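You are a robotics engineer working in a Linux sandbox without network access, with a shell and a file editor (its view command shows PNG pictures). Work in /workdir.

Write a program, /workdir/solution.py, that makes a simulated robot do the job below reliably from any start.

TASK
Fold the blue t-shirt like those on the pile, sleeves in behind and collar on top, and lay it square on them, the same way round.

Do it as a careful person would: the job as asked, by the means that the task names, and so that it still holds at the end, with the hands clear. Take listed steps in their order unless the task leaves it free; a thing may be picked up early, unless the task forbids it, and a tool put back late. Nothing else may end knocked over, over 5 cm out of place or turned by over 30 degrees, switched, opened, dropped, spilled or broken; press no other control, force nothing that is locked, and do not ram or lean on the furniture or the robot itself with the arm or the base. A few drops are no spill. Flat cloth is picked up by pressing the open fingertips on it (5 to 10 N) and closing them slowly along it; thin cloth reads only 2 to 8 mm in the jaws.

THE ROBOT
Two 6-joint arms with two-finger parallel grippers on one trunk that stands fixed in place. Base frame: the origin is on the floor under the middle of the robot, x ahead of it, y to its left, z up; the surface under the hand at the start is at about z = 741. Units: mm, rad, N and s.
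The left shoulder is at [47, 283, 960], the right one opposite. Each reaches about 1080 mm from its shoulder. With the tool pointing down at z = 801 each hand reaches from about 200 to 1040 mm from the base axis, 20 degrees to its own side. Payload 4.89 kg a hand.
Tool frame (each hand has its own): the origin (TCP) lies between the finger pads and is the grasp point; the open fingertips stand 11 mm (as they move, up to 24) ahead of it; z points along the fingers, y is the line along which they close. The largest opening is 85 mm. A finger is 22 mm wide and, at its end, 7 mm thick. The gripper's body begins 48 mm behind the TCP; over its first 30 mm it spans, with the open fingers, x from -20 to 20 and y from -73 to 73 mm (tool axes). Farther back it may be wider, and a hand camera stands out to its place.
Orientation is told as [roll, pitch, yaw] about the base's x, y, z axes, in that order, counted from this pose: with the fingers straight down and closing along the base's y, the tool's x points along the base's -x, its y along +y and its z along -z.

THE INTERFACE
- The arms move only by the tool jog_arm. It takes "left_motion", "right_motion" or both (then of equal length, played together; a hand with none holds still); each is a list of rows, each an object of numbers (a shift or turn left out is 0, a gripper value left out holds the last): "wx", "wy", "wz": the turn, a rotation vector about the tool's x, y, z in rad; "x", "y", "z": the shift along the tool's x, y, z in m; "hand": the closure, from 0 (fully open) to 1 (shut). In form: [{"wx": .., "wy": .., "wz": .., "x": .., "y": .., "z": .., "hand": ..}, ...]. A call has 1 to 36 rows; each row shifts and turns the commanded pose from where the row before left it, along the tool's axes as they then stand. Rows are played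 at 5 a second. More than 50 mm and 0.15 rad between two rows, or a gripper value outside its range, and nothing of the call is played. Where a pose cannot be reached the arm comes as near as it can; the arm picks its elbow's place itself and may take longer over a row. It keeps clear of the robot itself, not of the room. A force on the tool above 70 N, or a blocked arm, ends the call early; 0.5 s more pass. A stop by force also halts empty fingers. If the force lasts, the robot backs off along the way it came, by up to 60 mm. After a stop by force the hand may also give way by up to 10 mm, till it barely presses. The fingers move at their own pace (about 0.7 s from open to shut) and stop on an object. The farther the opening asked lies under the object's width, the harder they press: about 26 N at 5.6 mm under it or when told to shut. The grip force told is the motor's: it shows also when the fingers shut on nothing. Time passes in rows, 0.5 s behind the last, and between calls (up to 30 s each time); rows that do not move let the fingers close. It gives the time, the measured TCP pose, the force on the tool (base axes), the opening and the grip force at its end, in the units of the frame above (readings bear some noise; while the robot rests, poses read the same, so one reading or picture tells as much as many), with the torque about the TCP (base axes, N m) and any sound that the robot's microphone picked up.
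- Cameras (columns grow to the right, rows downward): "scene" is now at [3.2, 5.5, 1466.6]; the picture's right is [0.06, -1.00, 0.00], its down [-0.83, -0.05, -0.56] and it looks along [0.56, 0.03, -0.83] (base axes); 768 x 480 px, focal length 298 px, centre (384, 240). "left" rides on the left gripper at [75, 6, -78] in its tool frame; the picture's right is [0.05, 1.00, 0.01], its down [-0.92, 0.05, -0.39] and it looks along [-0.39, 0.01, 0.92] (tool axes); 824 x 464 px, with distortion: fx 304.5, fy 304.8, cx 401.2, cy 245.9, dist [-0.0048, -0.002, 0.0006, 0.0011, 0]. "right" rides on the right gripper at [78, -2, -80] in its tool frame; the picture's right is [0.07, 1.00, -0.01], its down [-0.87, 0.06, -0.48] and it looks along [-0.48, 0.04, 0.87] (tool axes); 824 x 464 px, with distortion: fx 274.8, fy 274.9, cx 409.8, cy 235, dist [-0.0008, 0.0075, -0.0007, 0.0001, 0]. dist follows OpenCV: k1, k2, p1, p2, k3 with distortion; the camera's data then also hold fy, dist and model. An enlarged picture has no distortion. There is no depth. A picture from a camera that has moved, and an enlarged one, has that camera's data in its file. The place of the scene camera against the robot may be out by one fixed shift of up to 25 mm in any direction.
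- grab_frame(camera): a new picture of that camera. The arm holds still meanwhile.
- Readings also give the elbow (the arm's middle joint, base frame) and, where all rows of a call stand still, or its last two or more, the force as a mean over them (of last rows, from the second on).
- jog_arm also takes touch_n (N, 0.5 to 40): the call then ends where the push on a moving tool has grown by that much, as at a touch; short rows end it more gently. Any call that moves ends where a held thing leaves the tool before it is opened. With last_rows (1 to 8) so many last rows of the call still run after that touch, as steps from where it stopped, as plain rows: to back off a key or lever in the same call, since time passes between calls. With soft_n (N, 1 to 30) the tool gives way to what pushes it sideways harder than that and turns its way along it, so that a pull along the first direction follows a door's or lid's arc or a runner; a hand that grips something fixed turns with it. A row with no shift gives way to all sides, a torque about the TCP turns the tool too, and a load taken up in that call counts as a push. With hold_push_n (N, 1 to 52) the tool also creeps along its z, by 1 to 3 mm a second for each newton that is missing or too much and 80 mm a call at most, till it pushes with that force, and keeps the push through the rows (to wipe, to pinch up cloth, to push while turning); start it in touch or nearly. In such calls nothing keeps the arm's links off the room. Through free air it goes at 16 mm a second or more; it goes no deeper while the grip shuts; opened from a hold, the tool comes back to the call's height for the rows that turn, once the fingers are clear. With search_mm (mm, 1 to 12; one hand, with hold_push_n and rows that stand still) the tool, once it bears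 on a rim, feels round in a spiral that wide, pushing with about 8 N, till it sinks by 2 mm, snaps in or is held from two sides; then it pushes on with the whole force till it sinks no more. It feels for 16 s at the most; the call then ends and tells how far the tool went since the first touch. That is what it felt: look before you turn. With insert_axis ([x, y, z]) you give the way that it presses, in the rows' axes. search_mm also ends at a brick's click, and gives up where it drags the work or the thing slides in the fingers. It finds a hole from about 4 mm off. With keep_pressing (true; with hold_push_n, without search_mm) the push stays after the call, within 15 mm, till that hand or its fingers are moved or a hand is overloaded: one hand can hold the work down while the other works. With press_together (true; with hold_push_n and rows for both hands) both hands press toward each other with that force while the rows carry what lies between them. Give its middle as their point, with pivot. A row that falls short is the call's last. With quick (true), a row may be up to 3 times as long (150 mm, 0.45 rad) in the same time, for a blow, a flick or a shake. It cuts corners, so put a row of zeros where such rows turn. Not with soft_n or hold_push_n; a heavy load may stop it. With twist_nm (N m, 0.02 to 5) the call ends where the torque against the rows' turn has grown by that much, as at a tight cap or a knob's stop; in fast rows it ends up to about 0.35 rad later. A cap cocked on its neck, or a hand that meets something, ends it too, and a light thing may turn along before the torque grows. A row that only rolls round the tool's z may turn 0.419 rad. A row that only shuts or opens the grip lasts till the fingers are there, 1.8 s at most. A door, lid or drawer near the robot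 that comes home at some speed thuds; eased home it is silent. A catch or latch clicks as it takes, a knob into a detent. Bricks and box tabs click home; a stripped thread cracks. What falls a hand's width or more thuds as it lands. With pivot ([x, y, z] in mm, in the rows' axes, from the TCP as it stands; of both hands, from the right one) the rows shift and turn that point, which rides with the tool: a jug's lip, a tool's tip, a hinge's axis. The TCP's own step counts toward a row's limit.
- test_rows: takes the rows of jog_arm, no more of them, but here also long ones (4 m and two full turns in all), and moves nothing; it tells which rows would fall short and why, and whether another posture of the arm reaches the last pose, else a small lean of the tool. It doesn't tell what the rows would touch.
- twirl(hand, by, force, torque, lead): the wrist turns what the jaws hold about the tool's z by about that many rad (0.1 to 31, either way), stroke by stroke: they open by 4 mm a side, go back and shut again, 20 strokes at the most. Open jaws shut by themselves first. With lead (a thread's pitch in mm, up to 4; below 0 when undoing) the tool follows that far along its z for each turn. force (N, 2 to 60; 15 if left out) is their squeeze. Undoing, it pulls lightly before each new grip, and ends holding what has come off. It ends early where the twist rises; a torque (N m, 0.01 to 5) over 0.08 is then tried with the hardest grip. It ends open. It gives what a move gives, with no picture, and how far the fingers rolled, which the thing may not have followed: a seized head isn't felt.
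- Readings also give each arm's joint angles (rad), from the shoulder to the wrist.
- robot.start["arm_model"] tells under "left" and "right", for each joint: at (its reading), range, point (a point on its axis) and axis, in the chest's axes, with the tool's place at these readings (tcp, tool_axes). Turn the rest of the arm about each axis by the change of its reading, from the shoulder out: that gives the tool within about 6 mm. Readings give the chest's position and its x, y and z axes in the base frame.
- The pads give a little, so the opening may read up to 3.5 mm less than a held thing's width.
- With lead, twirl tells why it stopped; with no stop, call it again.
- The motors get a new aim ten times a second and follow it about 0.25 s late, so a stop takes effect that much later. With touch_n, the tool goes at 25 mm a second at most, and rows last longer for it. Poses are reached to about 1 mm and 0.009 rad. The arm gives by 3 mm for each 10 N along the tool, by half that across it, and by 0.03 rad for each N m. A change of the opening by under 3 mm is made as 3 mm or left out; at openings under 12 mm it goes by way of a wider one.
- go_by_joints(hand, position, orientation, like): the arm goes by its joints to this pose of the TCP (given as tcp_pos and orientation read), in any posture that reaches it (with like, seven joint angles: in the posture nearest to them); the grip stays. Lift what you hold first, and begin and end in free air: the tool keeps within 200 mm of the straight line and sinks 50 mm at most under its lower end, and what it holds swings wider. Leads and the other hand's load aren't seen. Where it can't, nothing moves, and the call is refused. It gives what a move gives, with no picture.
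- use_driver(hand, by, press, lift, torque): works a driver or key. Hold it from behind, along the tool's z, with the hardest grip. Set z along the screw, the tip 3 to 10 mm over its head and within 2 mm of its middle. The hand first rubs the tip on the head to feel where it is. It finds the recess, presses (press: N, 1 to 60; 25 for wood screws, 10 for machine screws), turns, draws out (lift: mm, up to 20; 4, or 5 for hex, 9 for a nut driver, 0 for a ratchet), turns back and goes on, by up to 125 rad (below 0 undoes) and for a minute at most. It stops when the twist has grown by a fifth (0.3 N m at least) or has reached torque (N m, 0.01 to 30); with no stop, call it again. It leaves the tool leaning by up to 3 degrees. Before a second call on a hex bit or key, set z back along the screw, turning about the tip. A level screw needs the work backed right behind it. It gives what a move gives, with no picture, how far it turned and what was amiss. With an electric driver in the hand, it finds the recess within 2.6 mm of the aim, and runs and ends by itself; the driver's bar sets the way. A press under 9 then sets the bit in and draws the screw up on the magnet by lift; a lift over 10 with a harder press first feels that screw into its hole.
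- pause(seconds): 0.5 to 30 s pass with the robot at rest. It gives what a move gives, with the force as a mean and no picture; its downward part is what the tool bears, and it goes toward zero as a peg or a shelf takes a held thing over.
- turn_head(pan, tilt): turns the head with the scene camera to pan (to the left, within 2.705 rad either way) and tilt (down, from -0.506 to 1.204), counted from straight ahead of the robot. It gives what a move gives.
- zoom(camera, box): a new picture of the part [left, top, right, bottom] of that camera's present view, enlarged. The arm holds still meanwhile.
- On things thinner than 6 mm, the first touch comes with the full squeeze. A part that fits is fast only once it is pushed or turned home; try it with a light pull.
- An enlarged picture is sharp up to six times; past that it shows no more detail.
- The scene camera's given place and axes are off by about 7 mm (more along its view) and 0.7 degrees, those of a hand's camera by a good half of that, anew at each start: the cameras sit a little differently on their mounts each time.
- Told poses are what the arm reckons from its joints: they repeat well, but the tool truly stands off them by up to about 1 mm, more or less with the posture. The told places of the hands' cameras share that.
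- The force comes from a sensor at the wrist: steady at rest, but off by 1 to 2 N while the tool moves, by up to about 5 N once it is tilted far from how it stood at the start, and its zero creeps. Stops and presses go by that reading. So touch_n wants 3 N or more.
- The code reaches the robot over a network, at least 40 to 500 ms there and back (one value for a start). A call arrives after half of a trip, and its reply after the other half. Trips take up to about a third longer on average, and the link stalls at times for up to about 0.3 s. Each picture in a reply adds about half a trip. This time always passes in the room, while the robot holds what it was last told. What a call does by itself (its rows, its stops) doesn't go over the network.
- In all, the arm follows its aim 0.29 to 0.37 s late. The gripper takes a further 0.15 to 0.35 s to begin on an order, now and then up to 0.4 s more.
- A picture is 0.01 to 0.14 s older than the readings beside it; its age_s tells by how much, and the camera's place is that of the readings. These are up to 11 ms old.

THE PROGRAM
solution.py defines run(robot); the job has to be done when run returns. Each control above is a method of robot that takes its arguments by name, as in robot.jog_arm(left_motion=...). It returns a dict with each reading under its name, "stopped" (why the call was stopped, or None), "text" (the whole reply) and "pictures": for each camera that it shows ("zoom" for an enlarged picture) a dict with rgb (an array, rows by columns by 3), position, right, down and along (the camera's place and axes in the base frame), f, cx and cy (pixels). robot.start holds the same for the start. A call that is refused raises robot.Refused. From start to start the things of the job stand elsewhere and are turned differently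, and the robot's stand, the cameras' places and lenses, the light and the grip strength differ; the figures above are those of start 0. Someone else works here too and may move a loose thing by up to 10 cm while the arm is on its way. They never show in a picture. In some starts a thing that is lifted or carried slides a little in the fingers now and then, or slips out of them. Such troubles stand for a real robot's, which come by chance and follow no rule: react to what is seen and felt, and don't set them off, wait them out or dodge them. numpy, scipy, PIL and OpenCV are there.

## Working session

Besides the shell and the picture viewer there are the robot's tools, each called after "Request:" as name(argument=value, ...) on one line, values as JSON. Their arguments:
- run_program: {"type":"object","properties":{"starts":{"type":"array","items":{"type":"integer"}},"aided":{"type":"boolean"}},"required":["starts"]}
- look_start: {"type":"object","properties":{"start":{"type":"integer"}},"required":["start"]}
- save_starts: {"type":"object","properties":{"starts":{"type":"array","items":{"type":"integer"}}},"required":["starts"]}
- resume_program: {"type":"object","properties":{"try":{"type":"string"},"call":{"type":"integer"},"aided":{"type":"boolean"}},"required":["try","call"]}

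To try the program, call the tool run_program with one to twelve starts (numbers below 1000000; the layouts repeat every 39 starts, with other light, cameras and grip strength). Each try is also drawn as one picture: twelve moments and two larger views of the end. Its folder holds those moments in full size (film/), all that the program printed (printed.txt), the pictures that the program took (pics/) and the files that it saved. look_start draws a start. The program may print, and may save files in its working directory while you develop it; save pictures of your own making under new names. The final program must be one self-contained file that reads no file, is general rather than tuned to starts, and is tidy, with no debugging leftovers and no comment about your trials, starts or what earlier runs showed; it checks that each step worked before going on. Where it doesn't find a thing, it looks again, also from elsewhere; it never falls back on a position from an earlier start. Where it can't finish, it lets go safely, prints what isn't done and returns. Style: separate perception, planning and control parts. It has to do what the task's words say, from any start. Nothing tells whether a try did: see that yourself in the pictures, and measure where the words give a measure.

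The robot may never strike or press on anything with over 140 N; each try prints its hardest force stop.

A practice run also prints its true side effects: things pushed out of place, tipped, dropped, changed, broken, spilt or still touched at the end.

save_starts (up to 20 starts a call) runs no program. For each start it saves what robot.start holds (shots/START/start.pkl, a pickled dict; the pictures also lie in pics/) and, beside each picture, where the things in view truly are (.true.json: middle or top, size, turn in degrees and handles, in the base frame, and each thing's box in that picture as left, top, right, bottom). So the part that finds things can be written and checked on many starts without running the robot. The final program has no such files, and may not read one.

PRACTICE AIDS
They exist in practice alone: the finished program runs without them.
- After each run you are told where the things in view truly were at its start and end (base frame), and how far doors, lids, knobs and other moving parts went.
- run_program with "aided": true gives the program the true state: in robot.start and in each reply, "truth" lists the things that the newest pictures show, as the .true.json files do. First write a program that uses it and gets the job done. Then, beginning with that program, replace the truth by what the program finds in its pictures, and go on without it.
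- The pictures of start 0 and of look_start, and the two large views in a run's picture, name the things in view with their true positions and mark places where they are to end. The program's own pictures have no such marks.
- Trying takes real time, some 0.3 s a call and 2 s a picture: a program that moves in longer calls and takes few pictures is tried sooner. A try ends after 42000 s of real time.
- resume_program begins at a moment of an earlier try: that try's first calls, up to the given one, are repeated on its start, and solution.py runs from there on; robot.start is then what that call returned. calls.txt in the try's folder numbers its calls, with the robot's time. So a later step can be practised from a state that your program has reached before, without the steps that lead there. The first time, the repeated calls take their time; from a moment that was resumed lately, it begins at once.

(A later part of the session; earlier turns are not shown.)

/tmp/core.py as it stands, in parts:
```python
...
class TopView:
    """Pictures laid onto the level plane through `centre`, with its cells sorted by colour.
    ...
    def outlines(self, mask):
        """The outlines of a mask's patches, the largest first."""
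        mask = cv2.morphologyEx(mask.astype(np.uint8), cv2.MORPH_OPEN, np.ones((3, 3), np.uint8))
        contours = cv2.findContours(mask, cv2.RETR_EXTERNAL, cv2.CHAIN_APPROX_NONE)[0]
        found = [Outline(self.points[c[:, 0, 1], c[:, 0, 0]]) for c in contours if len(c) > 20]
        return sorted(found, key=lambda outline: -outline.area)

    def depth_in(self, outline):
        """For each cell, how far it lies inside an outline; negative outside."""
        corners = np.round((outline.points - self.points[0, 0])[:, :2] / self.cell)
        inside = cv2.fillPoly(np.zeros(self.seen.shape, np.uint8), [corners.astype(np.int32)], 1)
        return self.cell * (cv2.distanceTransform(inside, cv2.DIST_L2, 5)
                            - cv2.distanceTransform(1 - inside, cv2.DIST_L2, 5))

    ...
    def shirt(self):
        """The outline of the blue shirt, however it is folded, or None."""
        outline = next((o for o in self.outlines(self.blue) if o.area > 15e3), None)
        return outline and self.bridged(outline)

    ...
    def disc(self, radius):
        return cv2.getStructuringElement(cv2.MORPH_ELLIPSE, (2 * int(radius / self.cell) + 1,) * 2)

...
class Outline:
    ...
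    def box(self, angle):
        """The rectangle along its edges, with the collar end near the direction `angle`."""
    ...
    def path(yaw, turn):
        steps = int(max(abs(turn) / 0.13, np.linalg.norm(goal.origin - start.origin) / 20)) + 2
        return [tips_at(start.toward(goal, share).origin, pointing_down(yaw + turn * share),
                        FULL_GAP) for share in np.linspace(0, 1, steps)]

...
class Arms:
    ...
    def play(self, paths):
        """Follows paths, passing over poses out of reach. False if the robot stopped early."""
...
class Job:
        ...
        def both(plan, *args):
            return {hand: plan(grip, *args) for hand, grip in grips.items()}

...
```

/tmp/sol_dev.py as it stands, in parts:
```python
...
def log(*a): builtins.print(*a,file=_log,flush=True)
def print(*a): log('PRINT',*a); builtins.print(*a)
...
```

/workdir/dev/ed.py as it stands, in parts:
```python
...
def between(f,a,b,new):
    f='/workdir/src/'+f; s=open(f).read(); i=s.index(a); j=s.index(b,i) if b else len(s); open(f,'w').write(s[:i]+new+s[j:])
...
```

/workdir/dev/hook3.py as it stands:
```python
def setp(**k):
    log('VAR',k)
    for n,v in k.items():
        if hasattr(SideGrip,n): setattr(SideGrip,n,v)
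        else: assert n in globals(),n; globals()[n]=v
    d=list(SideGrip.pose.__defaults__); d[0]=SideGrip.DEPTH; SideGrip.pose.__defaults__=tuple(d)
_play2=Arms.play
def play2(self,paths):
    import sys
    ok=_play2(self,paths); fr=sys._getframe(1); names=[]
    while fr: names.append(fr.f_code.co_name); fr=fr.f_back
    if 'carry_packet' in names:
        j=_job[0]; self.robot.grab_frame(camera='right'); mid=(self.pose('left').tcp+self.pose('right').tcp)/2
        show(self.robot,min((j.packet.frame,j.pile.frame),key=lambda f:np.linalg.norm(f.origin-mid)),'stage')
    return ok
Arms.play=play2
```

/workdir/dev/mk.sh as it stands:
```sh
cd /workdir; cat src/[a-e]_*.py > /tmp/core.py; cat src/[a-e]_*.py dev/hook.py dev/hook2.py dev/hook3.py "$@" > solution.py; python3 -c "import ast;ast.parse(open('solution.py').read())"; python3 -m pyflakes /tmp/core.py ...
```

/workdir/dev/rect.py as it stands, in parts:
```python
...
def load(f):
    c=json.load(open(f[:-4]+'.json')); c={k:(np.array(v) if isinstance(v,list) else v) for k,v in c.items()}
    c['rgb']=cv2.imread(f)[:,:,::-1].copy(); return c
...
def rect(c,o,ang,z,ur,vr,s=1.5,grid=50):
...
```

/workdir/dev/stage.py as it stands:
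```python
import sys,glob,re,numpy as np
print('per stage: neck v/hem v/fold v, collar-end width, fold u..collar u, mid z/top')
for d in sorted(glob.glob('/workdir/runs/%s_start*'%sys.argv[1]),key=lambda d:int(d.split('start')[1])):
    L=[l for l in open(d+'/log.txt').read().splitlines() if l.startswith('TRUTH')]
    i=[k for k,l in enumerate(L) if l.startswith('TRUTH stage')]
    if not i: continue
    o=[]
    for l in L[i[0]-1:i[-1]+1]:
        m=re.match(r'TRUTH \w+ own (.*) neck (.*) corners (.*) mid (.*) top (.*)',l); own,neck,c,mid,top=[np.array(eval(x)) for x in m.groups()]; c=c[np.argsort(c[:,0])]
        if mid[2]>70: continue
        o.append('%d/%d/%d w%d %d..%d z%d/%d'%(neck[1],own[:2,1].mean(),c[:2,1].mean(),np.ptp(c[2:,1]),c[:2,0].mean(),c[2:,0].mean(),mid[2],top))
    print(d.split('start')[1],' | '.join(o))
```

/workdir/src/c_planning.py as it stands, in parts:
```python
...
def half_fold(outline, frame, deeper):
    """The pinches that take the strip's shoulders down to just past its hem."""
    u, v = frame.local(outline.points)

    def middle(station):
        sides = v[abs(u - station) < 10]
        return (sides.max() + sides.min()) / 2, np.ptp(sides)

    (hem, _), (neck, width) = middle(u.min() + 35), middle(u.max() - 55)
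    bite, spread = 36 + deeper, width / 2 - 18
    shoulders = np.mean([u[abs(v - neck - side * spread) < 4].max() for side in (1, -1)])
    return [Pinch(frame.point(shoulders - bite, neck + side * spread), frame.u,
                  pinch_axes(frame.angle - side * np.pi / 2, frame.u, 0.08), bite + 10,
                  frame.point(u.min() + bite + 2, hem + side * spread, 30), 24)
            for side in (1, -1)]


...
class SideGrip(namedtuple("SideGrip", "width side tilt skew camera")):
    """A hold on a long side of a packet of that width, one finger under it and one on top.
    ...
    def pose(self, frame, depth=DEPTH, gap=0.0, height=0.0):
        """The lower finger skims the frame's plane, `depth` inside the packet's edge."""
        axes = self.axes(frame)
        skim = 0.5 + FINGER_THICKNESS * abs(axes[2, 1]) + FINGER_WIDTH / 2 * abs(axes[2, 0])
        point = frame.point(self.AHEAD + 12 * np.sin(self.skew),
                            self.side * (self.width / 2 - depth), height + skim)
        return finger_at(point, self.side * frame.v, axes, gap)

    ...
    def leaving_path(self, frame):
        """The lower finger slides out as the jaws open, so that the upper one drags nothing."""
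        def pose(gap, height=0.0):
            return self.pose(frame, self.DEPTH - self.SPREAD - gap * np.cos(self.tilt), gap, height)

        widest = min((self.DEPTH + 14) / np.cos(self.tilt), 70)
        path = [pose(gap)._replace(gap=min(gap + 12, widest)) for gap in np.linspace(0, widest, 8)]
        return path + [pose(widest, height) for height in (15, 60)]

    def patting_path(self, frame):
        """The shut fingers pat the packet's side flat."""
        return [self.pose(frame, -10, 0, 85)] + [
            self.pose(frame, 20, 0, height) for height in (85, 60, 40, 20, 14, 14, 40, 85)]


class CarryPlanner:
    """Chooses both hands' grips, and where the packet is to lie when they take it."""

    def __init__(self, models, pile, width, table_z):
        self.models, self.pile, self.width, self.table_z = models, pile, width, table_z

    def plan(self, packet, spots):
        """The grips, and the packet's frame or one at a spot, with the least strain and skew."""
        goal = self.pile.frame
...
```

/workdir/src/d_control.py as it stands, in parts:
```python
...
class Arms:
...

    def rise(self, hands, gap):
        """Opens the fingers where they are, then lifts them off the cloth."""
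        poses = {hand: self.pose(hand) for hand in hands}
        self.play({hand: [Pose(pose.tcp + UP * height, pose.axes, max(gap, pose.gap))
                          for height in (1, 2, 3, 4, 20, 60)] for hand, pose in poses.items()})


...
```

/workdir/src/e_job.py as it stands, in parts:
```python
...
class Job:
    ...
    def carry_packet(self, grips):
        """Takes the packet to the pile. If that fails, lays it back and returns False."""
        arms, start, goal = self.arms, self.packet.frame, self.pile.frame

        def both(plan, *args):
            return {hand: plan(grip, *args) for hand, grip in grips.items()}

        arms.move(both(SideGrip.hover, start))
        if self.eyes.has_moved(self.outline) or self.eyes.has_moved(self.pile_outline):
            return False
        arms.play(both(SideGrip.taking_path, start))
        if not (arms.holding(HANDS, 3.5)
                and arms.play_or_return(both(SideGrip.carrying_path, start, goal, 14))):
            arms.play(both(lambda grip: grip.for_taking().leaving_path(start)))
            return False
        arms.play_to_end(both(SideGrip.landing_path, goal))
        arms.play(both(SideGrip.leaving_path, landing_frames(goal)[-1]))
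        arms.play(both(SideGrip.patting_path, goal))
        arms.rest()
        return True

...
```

```bash
cd /workdir && python3 dev/res.py 024 | cut -c1-300; python3 dev/stage.py 024 | cut -c1-420; grep -h COLLAR runs/024*/log.txt | awk '{print $2,$3,$4,$5}' | tr '\n' ' '
```

```text
0 4.1/3.2 6.0/3.2 3.2/2.7 5.3/6.8 [[1,0.8,0,1],[-1,0.8,0,1]] | L208 W176 [-1,0] a-0.4 o6 | L174 W189 [4,-1] a0.6 o26 n4 top 45,46,41,41 EDGE 33 EDGE 24 NOTE slip 1 0.5 left SHORT left 130.1 0.01  SHORT right 43.2 0.01  MOVED 65 Stopped: the shirt is laid down, but its size is off by 37 mm an
1 2.0/2.4 2.4/2.0 6.0/4.4 6.4/4.8 [[1,0.8,0.3,-1],[-1,0.8,0,-1]] | L215 W174 [-6,-2] a0.9 o5 | L212 W174 [2,5] a-2.0 o8 n3 top 33,32,36 EDGE 11 NOTE slip 3 0.3 left SHORT left 295.0 0.01  SHORT right 295.4 0.0 
2 2.7/3.1 2.3/2.7 6.2/3.1 [[1,0.8,0.4,-1],[-1,0.8,-0.2,-1]] | L211 W185 [-0,-3] a-1.4 o7 | L175 W192 [2,-5] a-1.4 o14 n5 top 34,35,53,41,37 EDGE 25 EDGE 24 NOTE slip 4 0.2 left SHORT left 331.1 0.16  SHORT right 342.7 0.15  Stopped: the shirt is laid down, but its size is off by 40 mm. N
3 2.5/2.2 2.2/2.5 2.9/2.5 C58.3/58.0 C58.0/58.3 [[1,0.8,0,1],[-1,0.8,0,1]] | L218 W173 [-2,1] a-3.5 o9 | L211 W175 [-0,-0] a-2.3 o6 n4 top 37,34,35,34 EDGE 30 EDGE 6 NOTE offset SHORT left 10.2 0.02 
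8 2.1/2.4 2.4/2.8 3.5/4.5 C58.4/58.4 C84.7/85.0 [[1,0.8,0.3,-1],[-1,0.8,-0.1,1]] | L213 W178 [-2,-4] a1.1 o5 | L211 W184 [-2,5] a1.3 o8 n3 top 35,33,36 EDGE 10
9 2.0/2.0 2.4/2.0 2.9/5.3 C58.1/58.3 [[1,0.8,0,-1],[-1,0.8,0,-1]] | L220 W175 [-9,-1] a0.8 o6 | L209 W175 [2,-6] a0.6 o6 n3 top 30,30,34 EDGE 8
11 2.1/2.1 2.1/2.1 2.7/2.3 C58.4/58.4 [[1,0.8,0.1,1],[-1,0.8,-0.1,-1]] | L189 W172 [-4,2] a1.0 o23 | L209 W174 [3,5] a2.9 o6 n3 top 37,37,39 EDGE 13
12 2.1/2.1 0.0/2.1 1.5/2.1 3.3/2.4 C57.9/58.5 [[-1,0.8,0.5,1],[1,0.65,0.2,-1]] | L219 W175 [-4,-3] a2.7 o5 | L217 W182 [0,-9] a-1.4 o8 n3 top 43,42,37 EDGE 13
15 1.5/2.0 2.0/2.0 5.9/2.9 C58.3/58.1 C85.1/85.1 [[1,0.8,0,-1],[-1,0.8,-0.1,1]] | L219 W178 [4,5] a-2.8 o7 | L213 W179 [-3,8] a-1.0 o9 n3 top 36,37,38 EDGE 10 SHORT left 10.6 0.03 
17 3.2/2.9 2.3/2.3 3.2/3.6 C58.3/58.3 C58.3/58.3 [[-1,0.65,0.7,1],[1,0.8,0.4,1]] | L216 W182 [-2,-4] a-1.1 o10 | L192 W179 [-1,1] a-5.2 o8 n4 top 40,38,89,65 EDGE 32 EDGE 20 Stopped: the shirt is laid down, but its collar does not show at
18 2.4/2.7 2.4/2.4 3.2/6.8 C58.3/58.3 [[1,0.8,0,1],[-1,0.8,0,1]] | L211 W169 [-11,0] a0.5 o4 | L210 W175 [-1,-15] a-1.2 o7 n3 top 31,31,35 EDGE 18
19 1.6/2.0 1.6/1.6 2.8/2.8 C58.4/58.4 [[1,0.8,0,1],[-1,0.8,0,1]] | L213 W173 [-7,2] a-1.2 o8 | L204 W166 [-1,-0] a-3.8 o6 n3 top 38,39,35 EDGE 12 SHORT left 9.3 0.02 
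per stage: neck v/hem v/fold v, collar-end width, fold u..collar u, mid z/top
0 5/-1/5 w155 -96..105 z14/46 | 5/-1/5 w155 -96..105 z14/46 | -1/-5/4 w158 -90..98 z13/48 | 0/-2/0 w162 -85..94 z14/46 | -6/-7/-1 w167 -86..96 z14/43 | -5/-7/-1 w167 -86..96 z13/41 | -352/-354/-377 w164 -156..24 z55/83 | 12/10/0 w166 -98..84 z13/41 | 12/10/0 w166 -98..84 z13/41 | 6/6/-2 w150 -96..87 z9/40 | 22/24/-6 w156 -107..73 z13/42 | 24/24/-5 w158 -109..73 z13/41 | 24/23/-6 w155 -109..75 z13/41 | 8/8/-6 w155 -99
1 7/-4/4 w161 -106..102 z12/32 | 7/-4/4 w161 -106..102 z12/32 | 12/1/9 w163 -99..95 z12/39 | 12/0/12 w163 -97..95 z14/46 | 8/-3/12 w162 -100..100 z15/43 | 8/-3/12 w161 -100..102 z14/36 | -312/-323/-318 w161 27..230 z53/75
2 1/4/0 w173 -94..98 z11/35 | 1/4/0 w173 -94..98 z11/35 | 4/7/1 w169 -90..97 z11/37 | -37/-41/-28 w131 -54..84 z43/126 | -19/-26/-30 w121 -52..100 z15/51 | 23/2/7 w146 -62..101 z18/53 | 12/-9/-6 w147 -79..85 z18/53 | 12/-9/-6 w147 -79..85 z18/53 | 2/-15/-7 w152 -78..84 z14/43 | -5/-10/-5 w164 -86..80 z16/43 | -4/-11/-5 w167 -89..82 z18/45 | -4/-10/-5 w166 -89..84 z17/41 | -260/-269/-290 w164 160..330 z54/78 | 9/1/-3 
3 -3/4/1 w161 -103..105 z12/34 | -3/4/1 w161 -103..105 z12/34 | -2/6/2 w163 -97..103 z12/39 | 0/6/2 w160 -91..103 z13/46 | 7/11/4 w162 -93..104 z12/42 | 7/11/5 w159 -94..107 z11/35 | -364/-361/-383 w159 -190..9 z54/78 | -3/1/1 w159 -99..102 z11/35 | -3/1/1 w159 -99..102 z11/35 | -1/4/2 w156 -97..99 z6/35 | 8/15/37 w161 -111..83 z11/46 | -2/7/35 w156 -112..87 z9/39 | -2/7/35 w156 -112..88 z8/34 | -9/-2/5 w158 -99..104
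8 8/-2/-2 w182 -105..96 z11/33 | 8/-2/-2 w182 -105..96 z11/33 | 12/1/-1 w168 -100..95 z11/39 | 11/3/1 w167 -97..95 z14/46 | 11/2/2 w168 -99..94 z14/42 | 11/2/2 w167 -99..95 z14/36 | -360/-359/-241 w132 -187..-32 z53/75
9 -6/-1/1 w160 -105..103 z12/30 | -6/-1/1 w160 -105..103 z12/30 | -10/-5/-3 w159 -99..98 z12/36 | -12/-2/-2 w160 -93..96 z11/41 | -10/-1/-1 w135 -95..110 z12/38 | -10/-1/-1 w134 -95..112 z12/34 | -364/-357/-374 w132 -129..76 z54/76
11 -4/-1/-2 w169 -102..97 z13/37 | -4/-1/-2 w169 -102..97 z13/37 | -9/-6/-4 w154 -94..98 z12/38 | -10/0/-1 w156 -93..97 z15/46 | 3/12/0 w156 -97..98 z16/42 | 2/11/0 w155 -97..99 z15/39 | -115/-109/-166 w149 271..460 z53/77
12 9/-3/0 w161 -105..102 z12/42 | 9/-3/0 w161 -105..102 z12/42 | 10/2/0 w156 -98..100 z12/38 | 9/5/0 w161 -97..97 z16/46 | -6/-4/-5 w165 -101..103 z16/42 | -6/-4/-5 w164 -101..103 z15/37 | 225/205/158 w194 288..448 z50/72
15 -5/-5/-2 w162 -102..101 z12/37 | -5/-5/-2 w162 -102..101 z12/37 | 6/4/8 w164 -95..97 z13/40 | 5/2/9 w164 -95..95 z14/43 | 6/1/9 w163 -99..96 z16/43 | 6/1/8 w163 -99..97 z15/38 | -442/-433/-412 w155 -186..-59 z53/76
17 12/-13/0 w187 -103..89 z13/38 | 12/-13/0 w187 -103..89 z13/38 | 14/-13/-1 w144 -98..100 z12/39 | 12/-10/-1 w142 -97..101 z16/41 | 8/-12/-2 w148 -100..102 z17/40 | -21/-13/-6 w169 -90..88 z28/102 | -253/-237/-178 w135 102..275 z55/124 | -26/-3/-4 w151 -86..100 z20/89 | -35/-13/-4 w149 -104..81 z20/89 | -39/-11/-2 w132 -98..81 z11/57 | -29/8/0 w147 -79..92 z16/61 | -34/4/0 w155 -83..92 z17/64 | -34/4/0 w155 -83..92 
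18 -5/-2/0 w165 -103..98 z11/31 | -5/-2/0 w165 -103..98 z11/31 | -16/-11/-7 w157 -98..98 z11/43 | -17/-9/-6 w171 -97..91 z13/50 | -24/-11/-8 w181 -100..91 z14/41 | -23/-10/-7 w181 -100..91 z13/35 | -348/-334/-318 w181 -321..-130 z52/74
19 -3/-1/1 w156 -96..102 z13/39 | -3/-1/1 w156 -96..102 z13/39 | 1/1/0 w150 -90..96 z13/39 | 0/-7/5 w155 -93..94 z12/40 | -5/-12/10 w159 -92..93 z13/40 | -5/-12/9 w159 -92..94 z13/35 | -360/-365/-333 w159 -205..-20 z55/77
[(57, 0), (15, 90), [(38, 0), (23, 179), [(33, 0), (15, 90), [(33, 0), (17, 91), [(38, 0), (11, 89), [(44, 0), (12, -91), [(62, 0), (16, -90), [(36, 0), (18, -91), [(57, 0), (13, 90), [(53, 0), (14, -91), [(49, 0), (11, 92), [(58, 0), (10, 91), [(39, 0), (17, -90), [(51, 0), (12, 90), [(43, 0), (15, -90), [(32, 0), (13, -89), [(42, 0), (21, -88), [(37, 0), (24, -88), [(21, 0), (20, -94), [(27, -90), (21, 0), [(36, 0), (13, -90), [(38, 0), (14, -90), [(40, 0), (12, -89), [(41, 0), (16, -91), [(43, 0), (15, 179), [(44, 0), (14, -180), [(38, 0), (13, 91), [(63, 0), (16, 91), [(40, 0), (16, -94), [(25, 0), (13, -92), [(24, 0), (11, -91), [(36, 0), (11, -92), [(61, 0), (17, -91), [(42, 0), (11, -90), [(41, 0), (13, -90), [(35, 0), (10, 90), [(52, 0), (15, -90), [(54, 0), (12, -91), [(40, 0), (18, -91), [(53, 0), (18, -91), [(43, 0), (13, -90), 
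```

View /tmp/m.png

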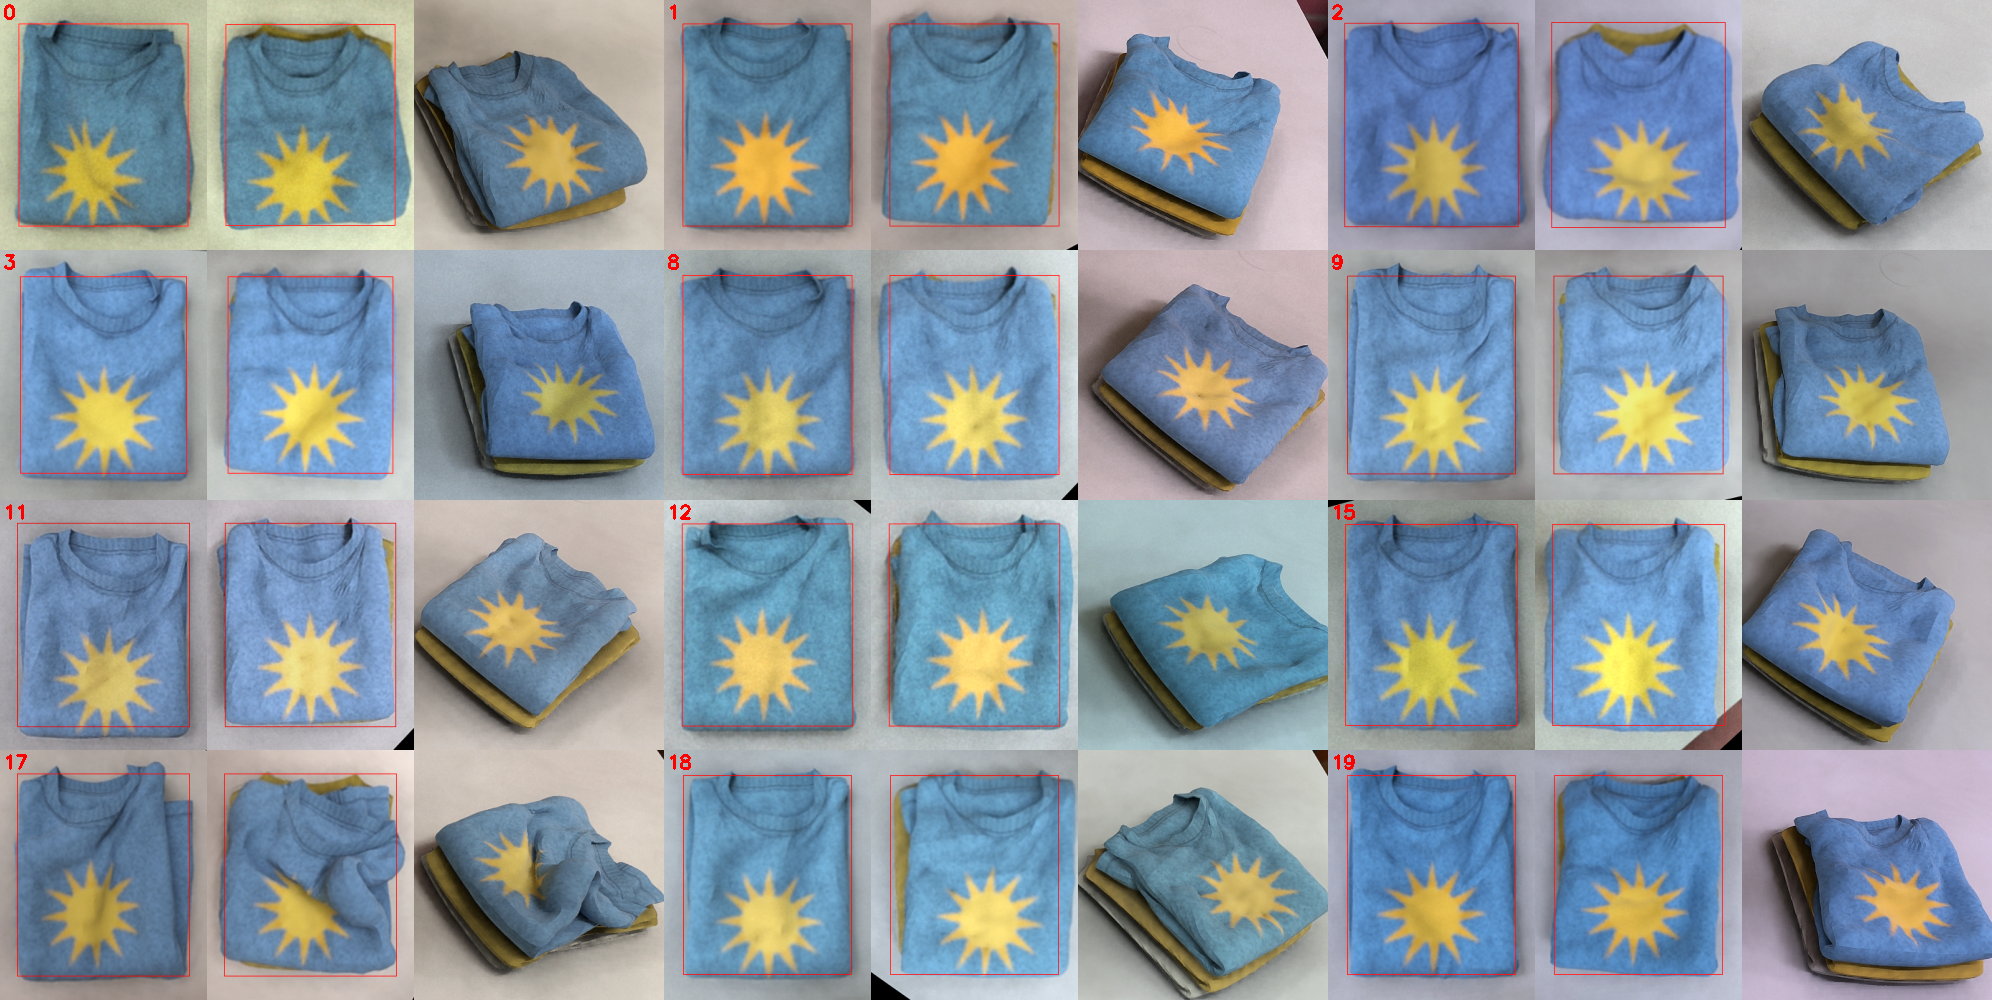

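```bash
cd /workdir && grep "carry_packet\|TRUTH shirt\|TRUTH packet" runs/024_start17/log.txt | cut -c1-210 | head -9; cat dev/strip.py; ls runs/024_start11/pics | tr '\n' ' '; grep PACKET runs/024_start11/log.txt; cat dev/rect.py
```

```text
TRUTH shirt own [[1, -165, 2], [8, 16, 17], [338, -66, 12], [347, -253, 2]] neck [432, 1, 2] corners [[-1, 59, 14], [1, -165, 2], [347, -253, 2], [428, 82, 7]] mid [231, -37, 5] top 24
TRUTH shirt own [[6, -19, 15], [9, 21, 19], [338, -55, 17], [340, 64, 20]] neck [432, 2, 2] corners [[1, 60, 14], [3, -86, 5], [432, -80, 5], [426, 84, 7]] mid [231, -4, 7] top 27
TRUTH packet own [[79, 12, 14], [76, -36, 10], [16, 63, 14], [25, -24, 5]] neck [102, 12, 2] corners [[113, -58, 26], [98, 88, 17], [-108, 88, 8], [-95, -84, 24]] mid [-6, 6, 14] top 40
TRUTH packet own [[80, 12, 12], [77, -39, 9], [16, 63, 14], [26, -26, 5]] neck [105, 12, 2] corners [[-100, -84, 24], [79, -98, 10], [99, 89, 12], [-107, 85, 9]] mid [-5, 3, 13] top 38
TRUTH packet own [[85, 26, 14], [93, -33, 19], [32, 53, 26], [38, -27, 5]] neck [74, -26, 14] corners [[-82, -93, 5], [90, -84, 15], [111, 67, 19], [-90, 85, 15]] mid [-1, -1, 20] top 89
TRUTH packet own [[81, 43, 9], [93, -21, 19], [26, 57, 25], [39, -29, 2]] neck [76, -28, 21] corners [[-72, -96, 8], [102, -73, 16], [84, 81, 6], [-90, 80, 10]] mid [-2, 1, 16] top 65
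import sys,glob,re,numpy as np
for d in sorted(glob.glob('/workdir/runs/%s_start*'%sys.argv[1]),key=lambda d:int(d.split('start')[1])):
    L=open(d+'/log.txt').read().splitlines()
    def P(l): 
        m=re.match(r'TRUTH \w+ own (.*) neck (.*) corners (.*) mid (.*) top (.*)',l); return [np.array(eval(x)) for x in m.groups()]
    o=d.split('start')[1]+' '
    for tag,i in (('shirt',1),('packet',0),('prepat',0),('final',0)):
        if len(sys.argv)>2 and tag not in sys.argv[2:]: continue
        ls=[l for l in L if l.startswith('TRUTH '+tag)]
        if len(ls)<=i: continue
        own,neck,c,mid,top=P(ls[i]); c=c[np.argsort(c[:,0])]; a=c[:2][np.argsort(c[:2,1])]; b=c[2:][np.argsort(c[2:,1])]
        f=lambda x:','.join(map(str,x))
        if tag=='shirt': o+='hem v %s sh v %s own v %s | '%(f(a[:,1]),f(b[:,1]),f(own[:2,1]))
        else: o+='%s fold u %s v %s col u %s v %s own u %s v %s neck %s z%d/%d | '%(tag[0].upper(),f(a[:,0]),f(a[:,1]),f(b[:,0]),f(b[:,1]),f(own[:2,0]),f(own[:2,1]),f(neck[:2]),mid[2],top)
    print(o)
000_left.json 000_left.png 000_right.json 000_right.png 000_scene.json 000_scene.png 003_scene.json 003_scene.png 006_scene.json 006_scene.png 008_left.json 008_left.png 009_right.json 009_right.png 019_right.json 019_right.png 020_right.json 020_right.png 023_right.json 023_right.png 025_right.json 025_right.png 028_left.json 028_left.png 029_right.json 029_right.png 031_left.json 031_left.png 033_right.json 033_right.png 034_scene.json 034_scene.png 043_left.json 043_left.png 044_right.json 044_right.png 047_left.json 047_left.png 048_right.json 048_right.png 049_scene.json 049_scene.png 058_left.json 058_left.png 059_right.json 059_right.png 062_left.json 062_left.png 063_right.json 063_right.png 064_scene.json 064_scene.png 073_right.json 073_right.png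 076_left.json 076_left.png 077_right.json 077_right.png 078_scene.json 078_scene.png 085_right.json 085_right.png 088_right.json 088_right.png 091_right.json 091_right.png 092_left.json 092_left.png 093_right.json 093_right.png 094_scene.json 094_scene.png 095_left.json 095_left.png 096_right.json 096_right.png 097_scene.json 097_scene.png 099_right.json 099_right.png 102_right.json 102_right.png 104_right.json 104_right.png 106_right.json 106_right.png 109_right.json 109_right.png 112_right.json 112_right.png 114_right.json 114_right.png 116_scene.json 116_scene.png 117_zoom.json 117_zoom.png PACKET box(449 62 z750 a-179.1 L189 W172) off [-4.0, 2.0] turn 1.0 overhang 23
PACKET box(501 69 z750 a-63.3 L213 W172) off [-10.0, -3.0] turn -14.2 overhang 5
PACKET box(543 -320 z788 a-46.1 L209 W174) off [3.0, 5.0] turn 2.9 overhang 6
import json,cv2,numpy as np
def load(f):
    c=json.load(open(f[:-4]+'.json')); c={k:(np.array(v) if isinstance(v,list) else v) for k,v in c.items()}
    c['rgb']=cv2.imread(f)[:,:,::-1].copy(); return c
def proj(c,P):
    d=P-c['position']; z=d@c['along']; x=d@c['right']/z; y=d@c['down']/z
    if 'dist' in c:
        k1,k2,p1,p2,k3=c['dist']; r=x*x+y*y; f=1+k1*r+k2*r*r+k3*r**3
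        x,y=x*f+2*p1*x*y+p2*(r+2*x*x), y*f+p1*(r+2*y*y)+2*p2*x*y
    return c['cx']+c['f']*x, c['cy']+c.get('fy',c['f'])*y
def rect(c,o,ang,z,ur,vr,s=1.5,grid=50):
    u=np.array([np.cos(ang),np.sin(ang),0]); v=np.array([-u[1],u[0],0])
    U=np.arange(ur[1],ur[0],-1/s); V=np.arange(vr[1],vr[0],-1/s)
    P=np.array([o[0],o[1],z])+U[:,None,None]*u+V[None,:,None]*v
    x,y=proj(c,P)
    im=cv2.remap(c['rgb'],(x-.5).astype('f4'),(y-.5).astype('f4'),cv2.INTER_LINEAR)[:,:,::-1].copy()
    if grid:
        for a in range(-1000,1000,grid):
            for b in range(-1000,1000,grid):
                cv2.circle(im,(int((vr[1]-b)*s),int((ur[1]-a)*s)),1,(0,0,255) if a and b else (0,255,0),-1)
    return im
```

```bash
cd /workdir && grep -A14 "True$" runs/024_start17/log.txt | grep "^J" | cut -c1-170 | head -7; cat > /tmp/t.py <<'EOF'
import sys; sys.path[:0]=['/tmp','/workdir/dev']
from core import *; from rect import load,rect
import glob
c=load('runs/024_start11/pics/073_right.png'); v=TopView([(c,np.zeros((0,4)))],np.array([449,62,762.]),230)
im=np.zeros((480,480,3),np.uint8); im[v.blue]=(255,0,0); im[v.yellow]=(0,255,255); im[v.table]=(200,200,200)
o=v.shirt(); im[abs(v.depth_in(o))<1.5]=(0,0,255)
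ims=[im]
print(sorted(glob.glob('runs/024_start17/pics/0[456]*.png')))
cv2.imwrite('/tmp/a.png',im)
EOF
python3 /tmp/t.py
```

```text
J72 send<play<play<play2 t=128.2 rt=746 | l [500, -279, 875] F[1, 0, 0] gap 58.3 | r [670, -148, 878] F[2, -1, 0] gap 58.3 None
J80 send<play<play<play2 t=135.6 rt=823 | l [527, -255, 775] F[3, 1, 8] gap 5.2 | r [639, -171, 775] F[1, -3, 10] gap 5.2 None
J82 send<play<play<play2 t=141.4 rt=963 | l [445, -442, 939] F[2, 0, -1] gap 5.2 | r [574, -393, 935] F[1, -1, -2] gap 4.9 None
J84 send<play<play<play2 t=144.3 rt=1056 | l [475, -526, 817] F[4, 2, 0] gap 5.2 | r [611, -477, 816] F[-1, -1, 1] gap 4.9 None
J86 send<play<play<play2 t=147.4 rt=1113 | l [453, -540, 892] F[1, 0, -1] gap 63.2 | r [631, -472, 895] F[2, 0, -1] gap 70.0 None
J88 send<play<play<play2 t=150.5 rt=1138 | l [462, -532, 892] F[1, -1, -1] gap 2.3 | r [623, -470, 892] F[2, -1, -1] gap 0.0 None
J90 send<play<play<play2 t=155.8 rt=1171 | l [442, 351, 1128] F[0, 0, 0] gap 85.1 | r [440, -350, 1129] F[1, 0, 0] gap 85.1 None
['runs/024_start17/pics/041_left.png', 'runs/024_start17/pics/042_right.png', 'runs/024_start17/pics/045_left.png', 'runs/024_start17/pics/046_right.png', 'runs/024_start17/pics/047_scene.png', 'runs/024_start17/pics/056_left.png', 'runs/024_start17/pics/057_right.png', 'runs/024_start17/pics/060_left.png', 'runs/024_start17/pics/061_right.png', 'runs/024_start17/pics/062_scene.png']
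```

View /tmp/a.png

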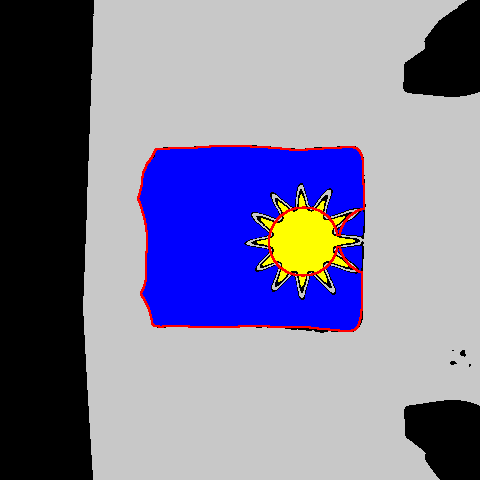

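```bash
cd /workdir && python3 - <<'EOF'
import sys; sys.path.insert(0,'/workdir/dev'); from ed import *
between(B,'    def shirt(self):','    def disc(','''    def shirt(self):
        """The outline of the blue shirt, however it is folded, or None.

        Cuts and inlets, which its print makes where it meets an edge, are bridged.
        """
        outline = next((o for o in self.outlines(self.bridged(self.blue, 8)) if o.area > 15e3), None)
        return outline and self.outlines(self.bridged(self.depth_in(outline) > 0, 32))[0]

    def bridged(self, mask, radius):
        return cv2.morphologyEx(np.uint8(mask), cv2.MORPH_CLOSE, self.disc(radius))

''')
EOF
bash dev/mk.sh
cat > /tmp/t.py <<'EOF'
import sys; sys.path[:0]=['/tmp','/workdir/dev']
from core import *; from rect import load,rect
import glob
c=load('runs/024_start11/pics/073_right.png'); v=TopView([(c,np.zeros((0,4)))],np.array([449,62,762.]),230); print(v.shirt().box(np.pi))
o=(405.5,-100); a=np.arctan2(67,326)
ims=[rect(load('runs/024_start17/pics/%s.png'%n),o,a,752,(-60,500),(-150,150)) for n in ('041_left','056_left','057_right')]
f=sorted(glob.glob('runs/017_start17/pics/0[45]*.png')); print(f)
ims+=[rect(load(n),o,a,752,(-60,500),(-150,150)) for n in (f[0],f[5])]
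cv2.imwrite('/tmp/a.png',np.hstack(ims))
EOF
python3 /tmp/t.py; grep "press<fold" -A2 runs/024_start17/log.txt | tail -3 | cut -c1-150
```

```text
Box(frame=<core.Frame object at 0x7f6090056cf0>, length=np.float64(209.9053165184332), width=np.float64(171.62327803617637))
['runs/017_start17/pics/042_left.png', 'runs/017_start17/pics/043_right.png', 'runs/017_start17/pics/046_left.png', 'runs/017_start17/pics/047_right.png', 'runs/017_start17/pics/048_scene.png', 'runs/017_start17/pics/057_left.png', 'runs/017_start17/pics/058_right.png']
J54 press<fold<fold_in_half t=81.8 rt=396 | l [802, 53, 772] F[0, 0, 6] gap 46.4 | r [830, -78, 771] F[1, -1, 6] gap 46.1 None
J55 send<play<play<play2 t=84.2 rt=445 | l [781, 48, 777] F[1, 0, 6] gap 3.2 | r [807, -82, 776] F[1, 1, 6] gap 3.6 None
J56 send<play<play<play2 t=89.1 rt=541 | l [421, -28, 801] F[0, 0, 1] gap 3.2 | r [448, -157, 801] F[2, 0, 1] gap 3.2 None
```

View /tmp/a.png

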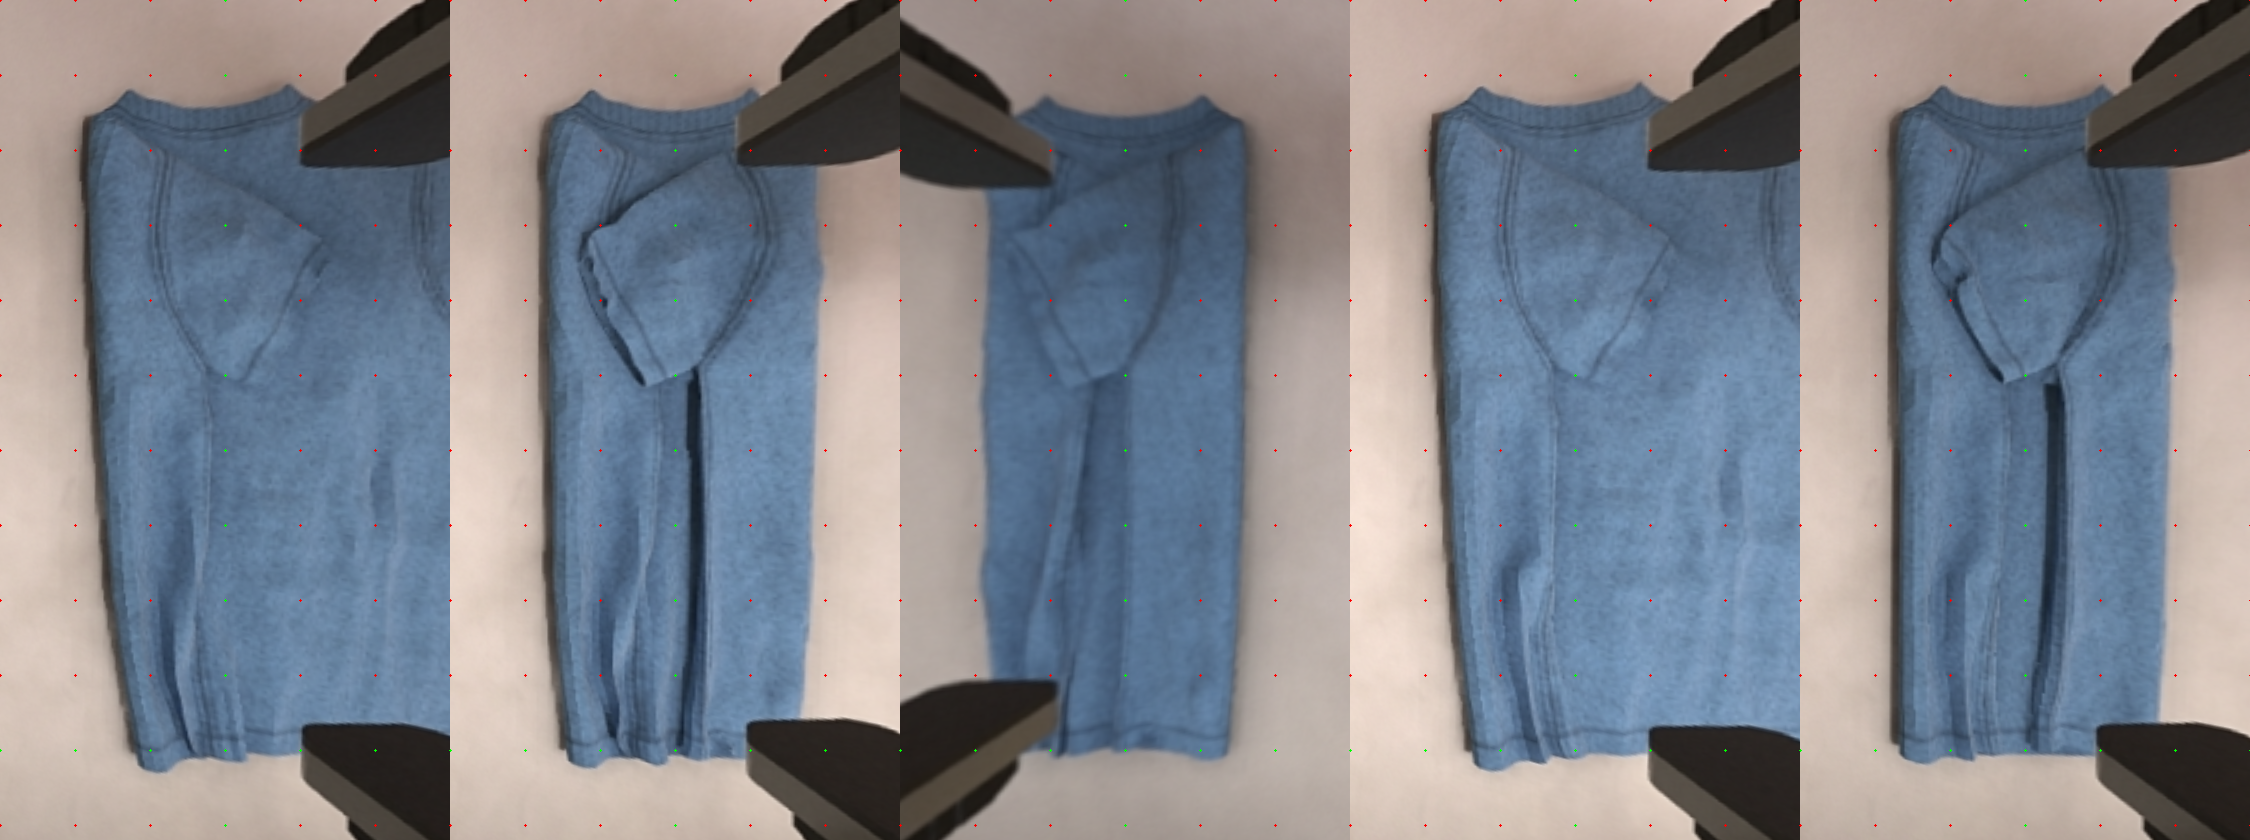

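```bash
cd /workdir && cat > /tmp/t.py <<'EOF'
import glob,re,numpy as np
X=[]
for d in sorted(glob.glob('/workdir/runs/01[67]_start*')+glob.glob('/workdir/runs/024_start*')):
    L=open(d+'/log.txt').read().splitlines()
    def P(l): 
        m=re.match(r'TRUTH \w+ own (.*) neck (.*) corners (.*) mid (.*) top (.*)',l); o=[np.array(eval(x)) for x in m.groups()]; c=o[2][np.argsort(o[2][:,0])]; o[2]=np.vstack([c[:2][np.argsort(c[:2,1])],c[2:][np.argsort(c[2:,1])]]); return o
    s=[l for l in L if l.startswith('TRUTH shirt')]; p=[l for l in L if l.startswith('TRUTH packet')]
    if not p: continue
    own,neck,c,_,_=P(s[-1]); o2,n2,c2,_,top=P(p[0])
    X.append([c[0,1],c[1,1],own[0,1],own[1,1],c[2,1],c[3,1],neck[1],own[2,1],own[3,1],n2[1]-o2[:2,1].mean(),np.ptp(o2[:2,1]),np.ptp(c2[2:,1]),np.ptp(c2[:2,1]),n2[1],o2[2,1],o2[3,1],top]); print(d[-11:].rjust(11),*['%4d'%x for x in X[-1]])
X=np.array(X); print('mean       ',*['%4d'%x for x in X.mean(0)]); print('sd         ',*['%4d'%x for x in X.std(0)]); print(np.polyfit(X[:,:2].mean(1),X[:,9],1),np.polyfit(X[:,:2].mean(1),X[:,13],1))
EOF
python3 /tmp/t.py
```

```text
016_start12  -86   82  -16   19  -84   79   -2  -66   51    5   38  153  167    2   63  -61   43
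016_start14  -97   83  -28   17  -86   84    2  -62   55    2   48  163  184    0   63  -56   39
016_start16  -88   80  -19   19  -82   89    0  -56   59    8   37  167  174    7   61  -50   36
016_start17  -88   81  -15   21  -85   80   -3  -61   56   18   36  152  175    9   61  -52   39
/016_start4  -86   85  -25   21  -82   82    0  -65   59    2   51  154  173    3   61  -59   40
016_start51  -86   87  -14   26  -90   81    0  -66   45   10   40  162  166    9   67  -55   36
016_start53  -95   83  -27   21  -87   84    1  -61   54   13   49  164  166    9   65  -53   38
016_start55  -83   83  -14   19  -84   79   -2  -61   60    4   32  159  173    2   64  -61   43
016_start56  -89   75  -19    8  -84   86    5  -65   55   -4   32  160  166   -4   67  -55   38
/016_start6  -89   85  -20   16  -83   87   -1  -56   61    2   38  159  176    1   57  -60   37
017_start12  -84   80  -19   11  -84   80   -3  -66   59    2   34  157  168    2   64  -67   35
017_start13  -86   83  -20   23  -82   82    1  -67   64    8   44  161  165    7   69  -58   37
017_start14  -74   82  -11   15  -88   83    3  -74   54   -4   26  165  174   -9   68  -58   40
017_start16  -86   71  -18   19  -89   82    0  -59   54   -1   41  163  165   -2   57  -55   39
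017_start17  -91   71  -22   16  -80   85    3  -65   61    4   40  160  163    1   61  -11   42
/017_start4  -82   84  -14   18  -88   83    2  -54   55    3   34  169  178   -1   61  -52   35
017_start51  -81   82  -19   20  -88   83    1  -54   34    6   42  163  176    1   59  -35   36
017_start53  -92   83  -24   19  -88   91    2  -55   53    0   46  171  189    2   58  -52   36
017_start55  -88   81  -16   18  -87   89   -1  -52   60   13   43  173  179    8   55  -59   38
017_start56  -82   84  -14   16  -87   82    3  -65   56   -6   33  158  175   -5   67  -58   38
/017_start6  -87   74  -14   13  -85   87    6  -62   53   -7   31  161  167   -7   64  -54   34
/017_start8  -83   82  -15   16  -80   82    0  -62   67    5   34  169  166    6   66  -66   38
/024_start0  -83   71  -14   10  -79   90    0   29   67    3   21  154  172    5  -19  -24   45
/024_start1  -85   81  -13   17  -78   82   -5  -64   65    8   33  159  167    4   65  -62   33
024_start11  -85   81  -20   15  -79   74    2  -74   67   -7   37  169  166   -8   70  -62   37
024_start12  -87   79  -16   15  -86   78   -4  -64   51   13   39  161  176   10   60  -61   43
024_start15  -91   79  -21   18  -85   84    3  -66   57    0   41  161  167   -1   68  -58   36
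024_start17  -86   60  -19   21  -80   84    2  -55   64   24   48  146  172   12   63  -24   40
024_start18  -85   81  -20   15  -79   73    1  -70   65   -2   35  165  167   -5   68  -67   31
024_start19  -91   78  -24   17  -82   81    1  -70   60    0   38  156  165   -3   69  -61   38
/024_start2  -95   81  -25   14  -88   90    2  -55   55   -3   39  173  182    0   56  -45   34
/024_start3  -83   84  -16   14  -82   87    5  -60   63   -8   34  160  166   -3   64  -60   37
/024_start8  -96   83  -30   18  -89   82    0  -67   59    8   46  180  173    8   69  -55   35
/024_start9  -88   80  -16   11  -82   80    0  -69   57   -5   30  157  165   -6   65  -64   30
mean         -87   79  -18   16  -84   83    0  -59   57    3   37  161  171    1   61  -53   37
sd             4    5    4    3    3    4    2   16    6    7    6    6    6    5   14   12    3
[-0.5427697   1.47467709] [-0.36733353  0.29716598]
```

```bash
cd /workdir && python3 - <<'EOF'
import sys; sys.path.insert(0,'/workdir/dev'); from ed import *
sub(B,'''        outline = next((o for o in self.outlines(self.bridged(self.blue, 8)) if o.area > 15e3), None)
''','''        patches = self.outlines(self.bridged(self.blue, 8))
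        outline = next((patch for patch in patches if patch.area > 15e3), None)
''')
sub(C,'''    def middle(station):
        sides = v[abs(u - station) < 10]
''','''    def middle(station, reach):
        sides = v[abs(u - station) < reach]
''')
sub(C,"middle(u.min() + 35), middle(u.max() - 55)","middle(u.min() + 70, 45), middle(u.max() - 55, 10)")
between(C,'''        path = [pose(gap)._replace(gap=min(gap + 12''','class CarryPlanner','''        path = [pose(gap)._replace(gap=min(gap + 12, widest)) for gap in np.linspace(0, widest, 8)]
        return path + [pose(widest, height) for height in (15, 60)]

    def patting_path(self, frame):
        """The shut fingers pat the packet's side flat."""
        return [self.pose(frame, 20, 0, height) for height in (85, 60, 40, 20, 14, 14, 40, 85)]


''')
sub(D,'''    def rise(self, hands, gap):''','''    def shut_at(self, poses):
        """Waits at poses for the fingers to shut; tells whether they have, on nothing."""
        self.play({hand: [pose._replace(gap=0)] * 8 for hand, pose in poses.items()})
        return all(self.pose(hand).gap < 1.2 for hand in poses)

    def rise(self, hands, gap):''')
sub(J,'''        arms.play(both(SideGrip.patting_path, goal))
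''','''        pats = both(SideGrip.patting_path, goal)
        if arms.shut_at({hand: path[0] for hand, path in pats.items()}):
            arms.play(pats)
''')
EOF
bash dev/mk.sh; sed -n '/def leaving_path/,/^class/p' src/c_planning.py
```

```text
    def leaving_path(self, frame):
        """The lower finger slides out as the jaws open, so that the upper one drags nothing."""
        def pose(gap, height=0.0):
            return self.pose(frame, self.DEPTH - self.SPREAD - gap * np.cos(self.tilt), gap, height)

        widest = min((self.DEPTH + 14) / np.cos(self.tilt), 70)
        path = [pose(gap)._replace(gap=min(gap + 12, widest)) for gap in np.linspace(0, widest, 8)]
        return path + [pose(widest, height) for height in (15, 60)]

    def patting_path(self, frame):
        """The shut fingers pat the packet's side flat."""
        return [self.pose(frame, 20, 0, height) for height in (85, 60, 40, 20, 14, 14, 40, 85)]


class CarryPlanner:
```

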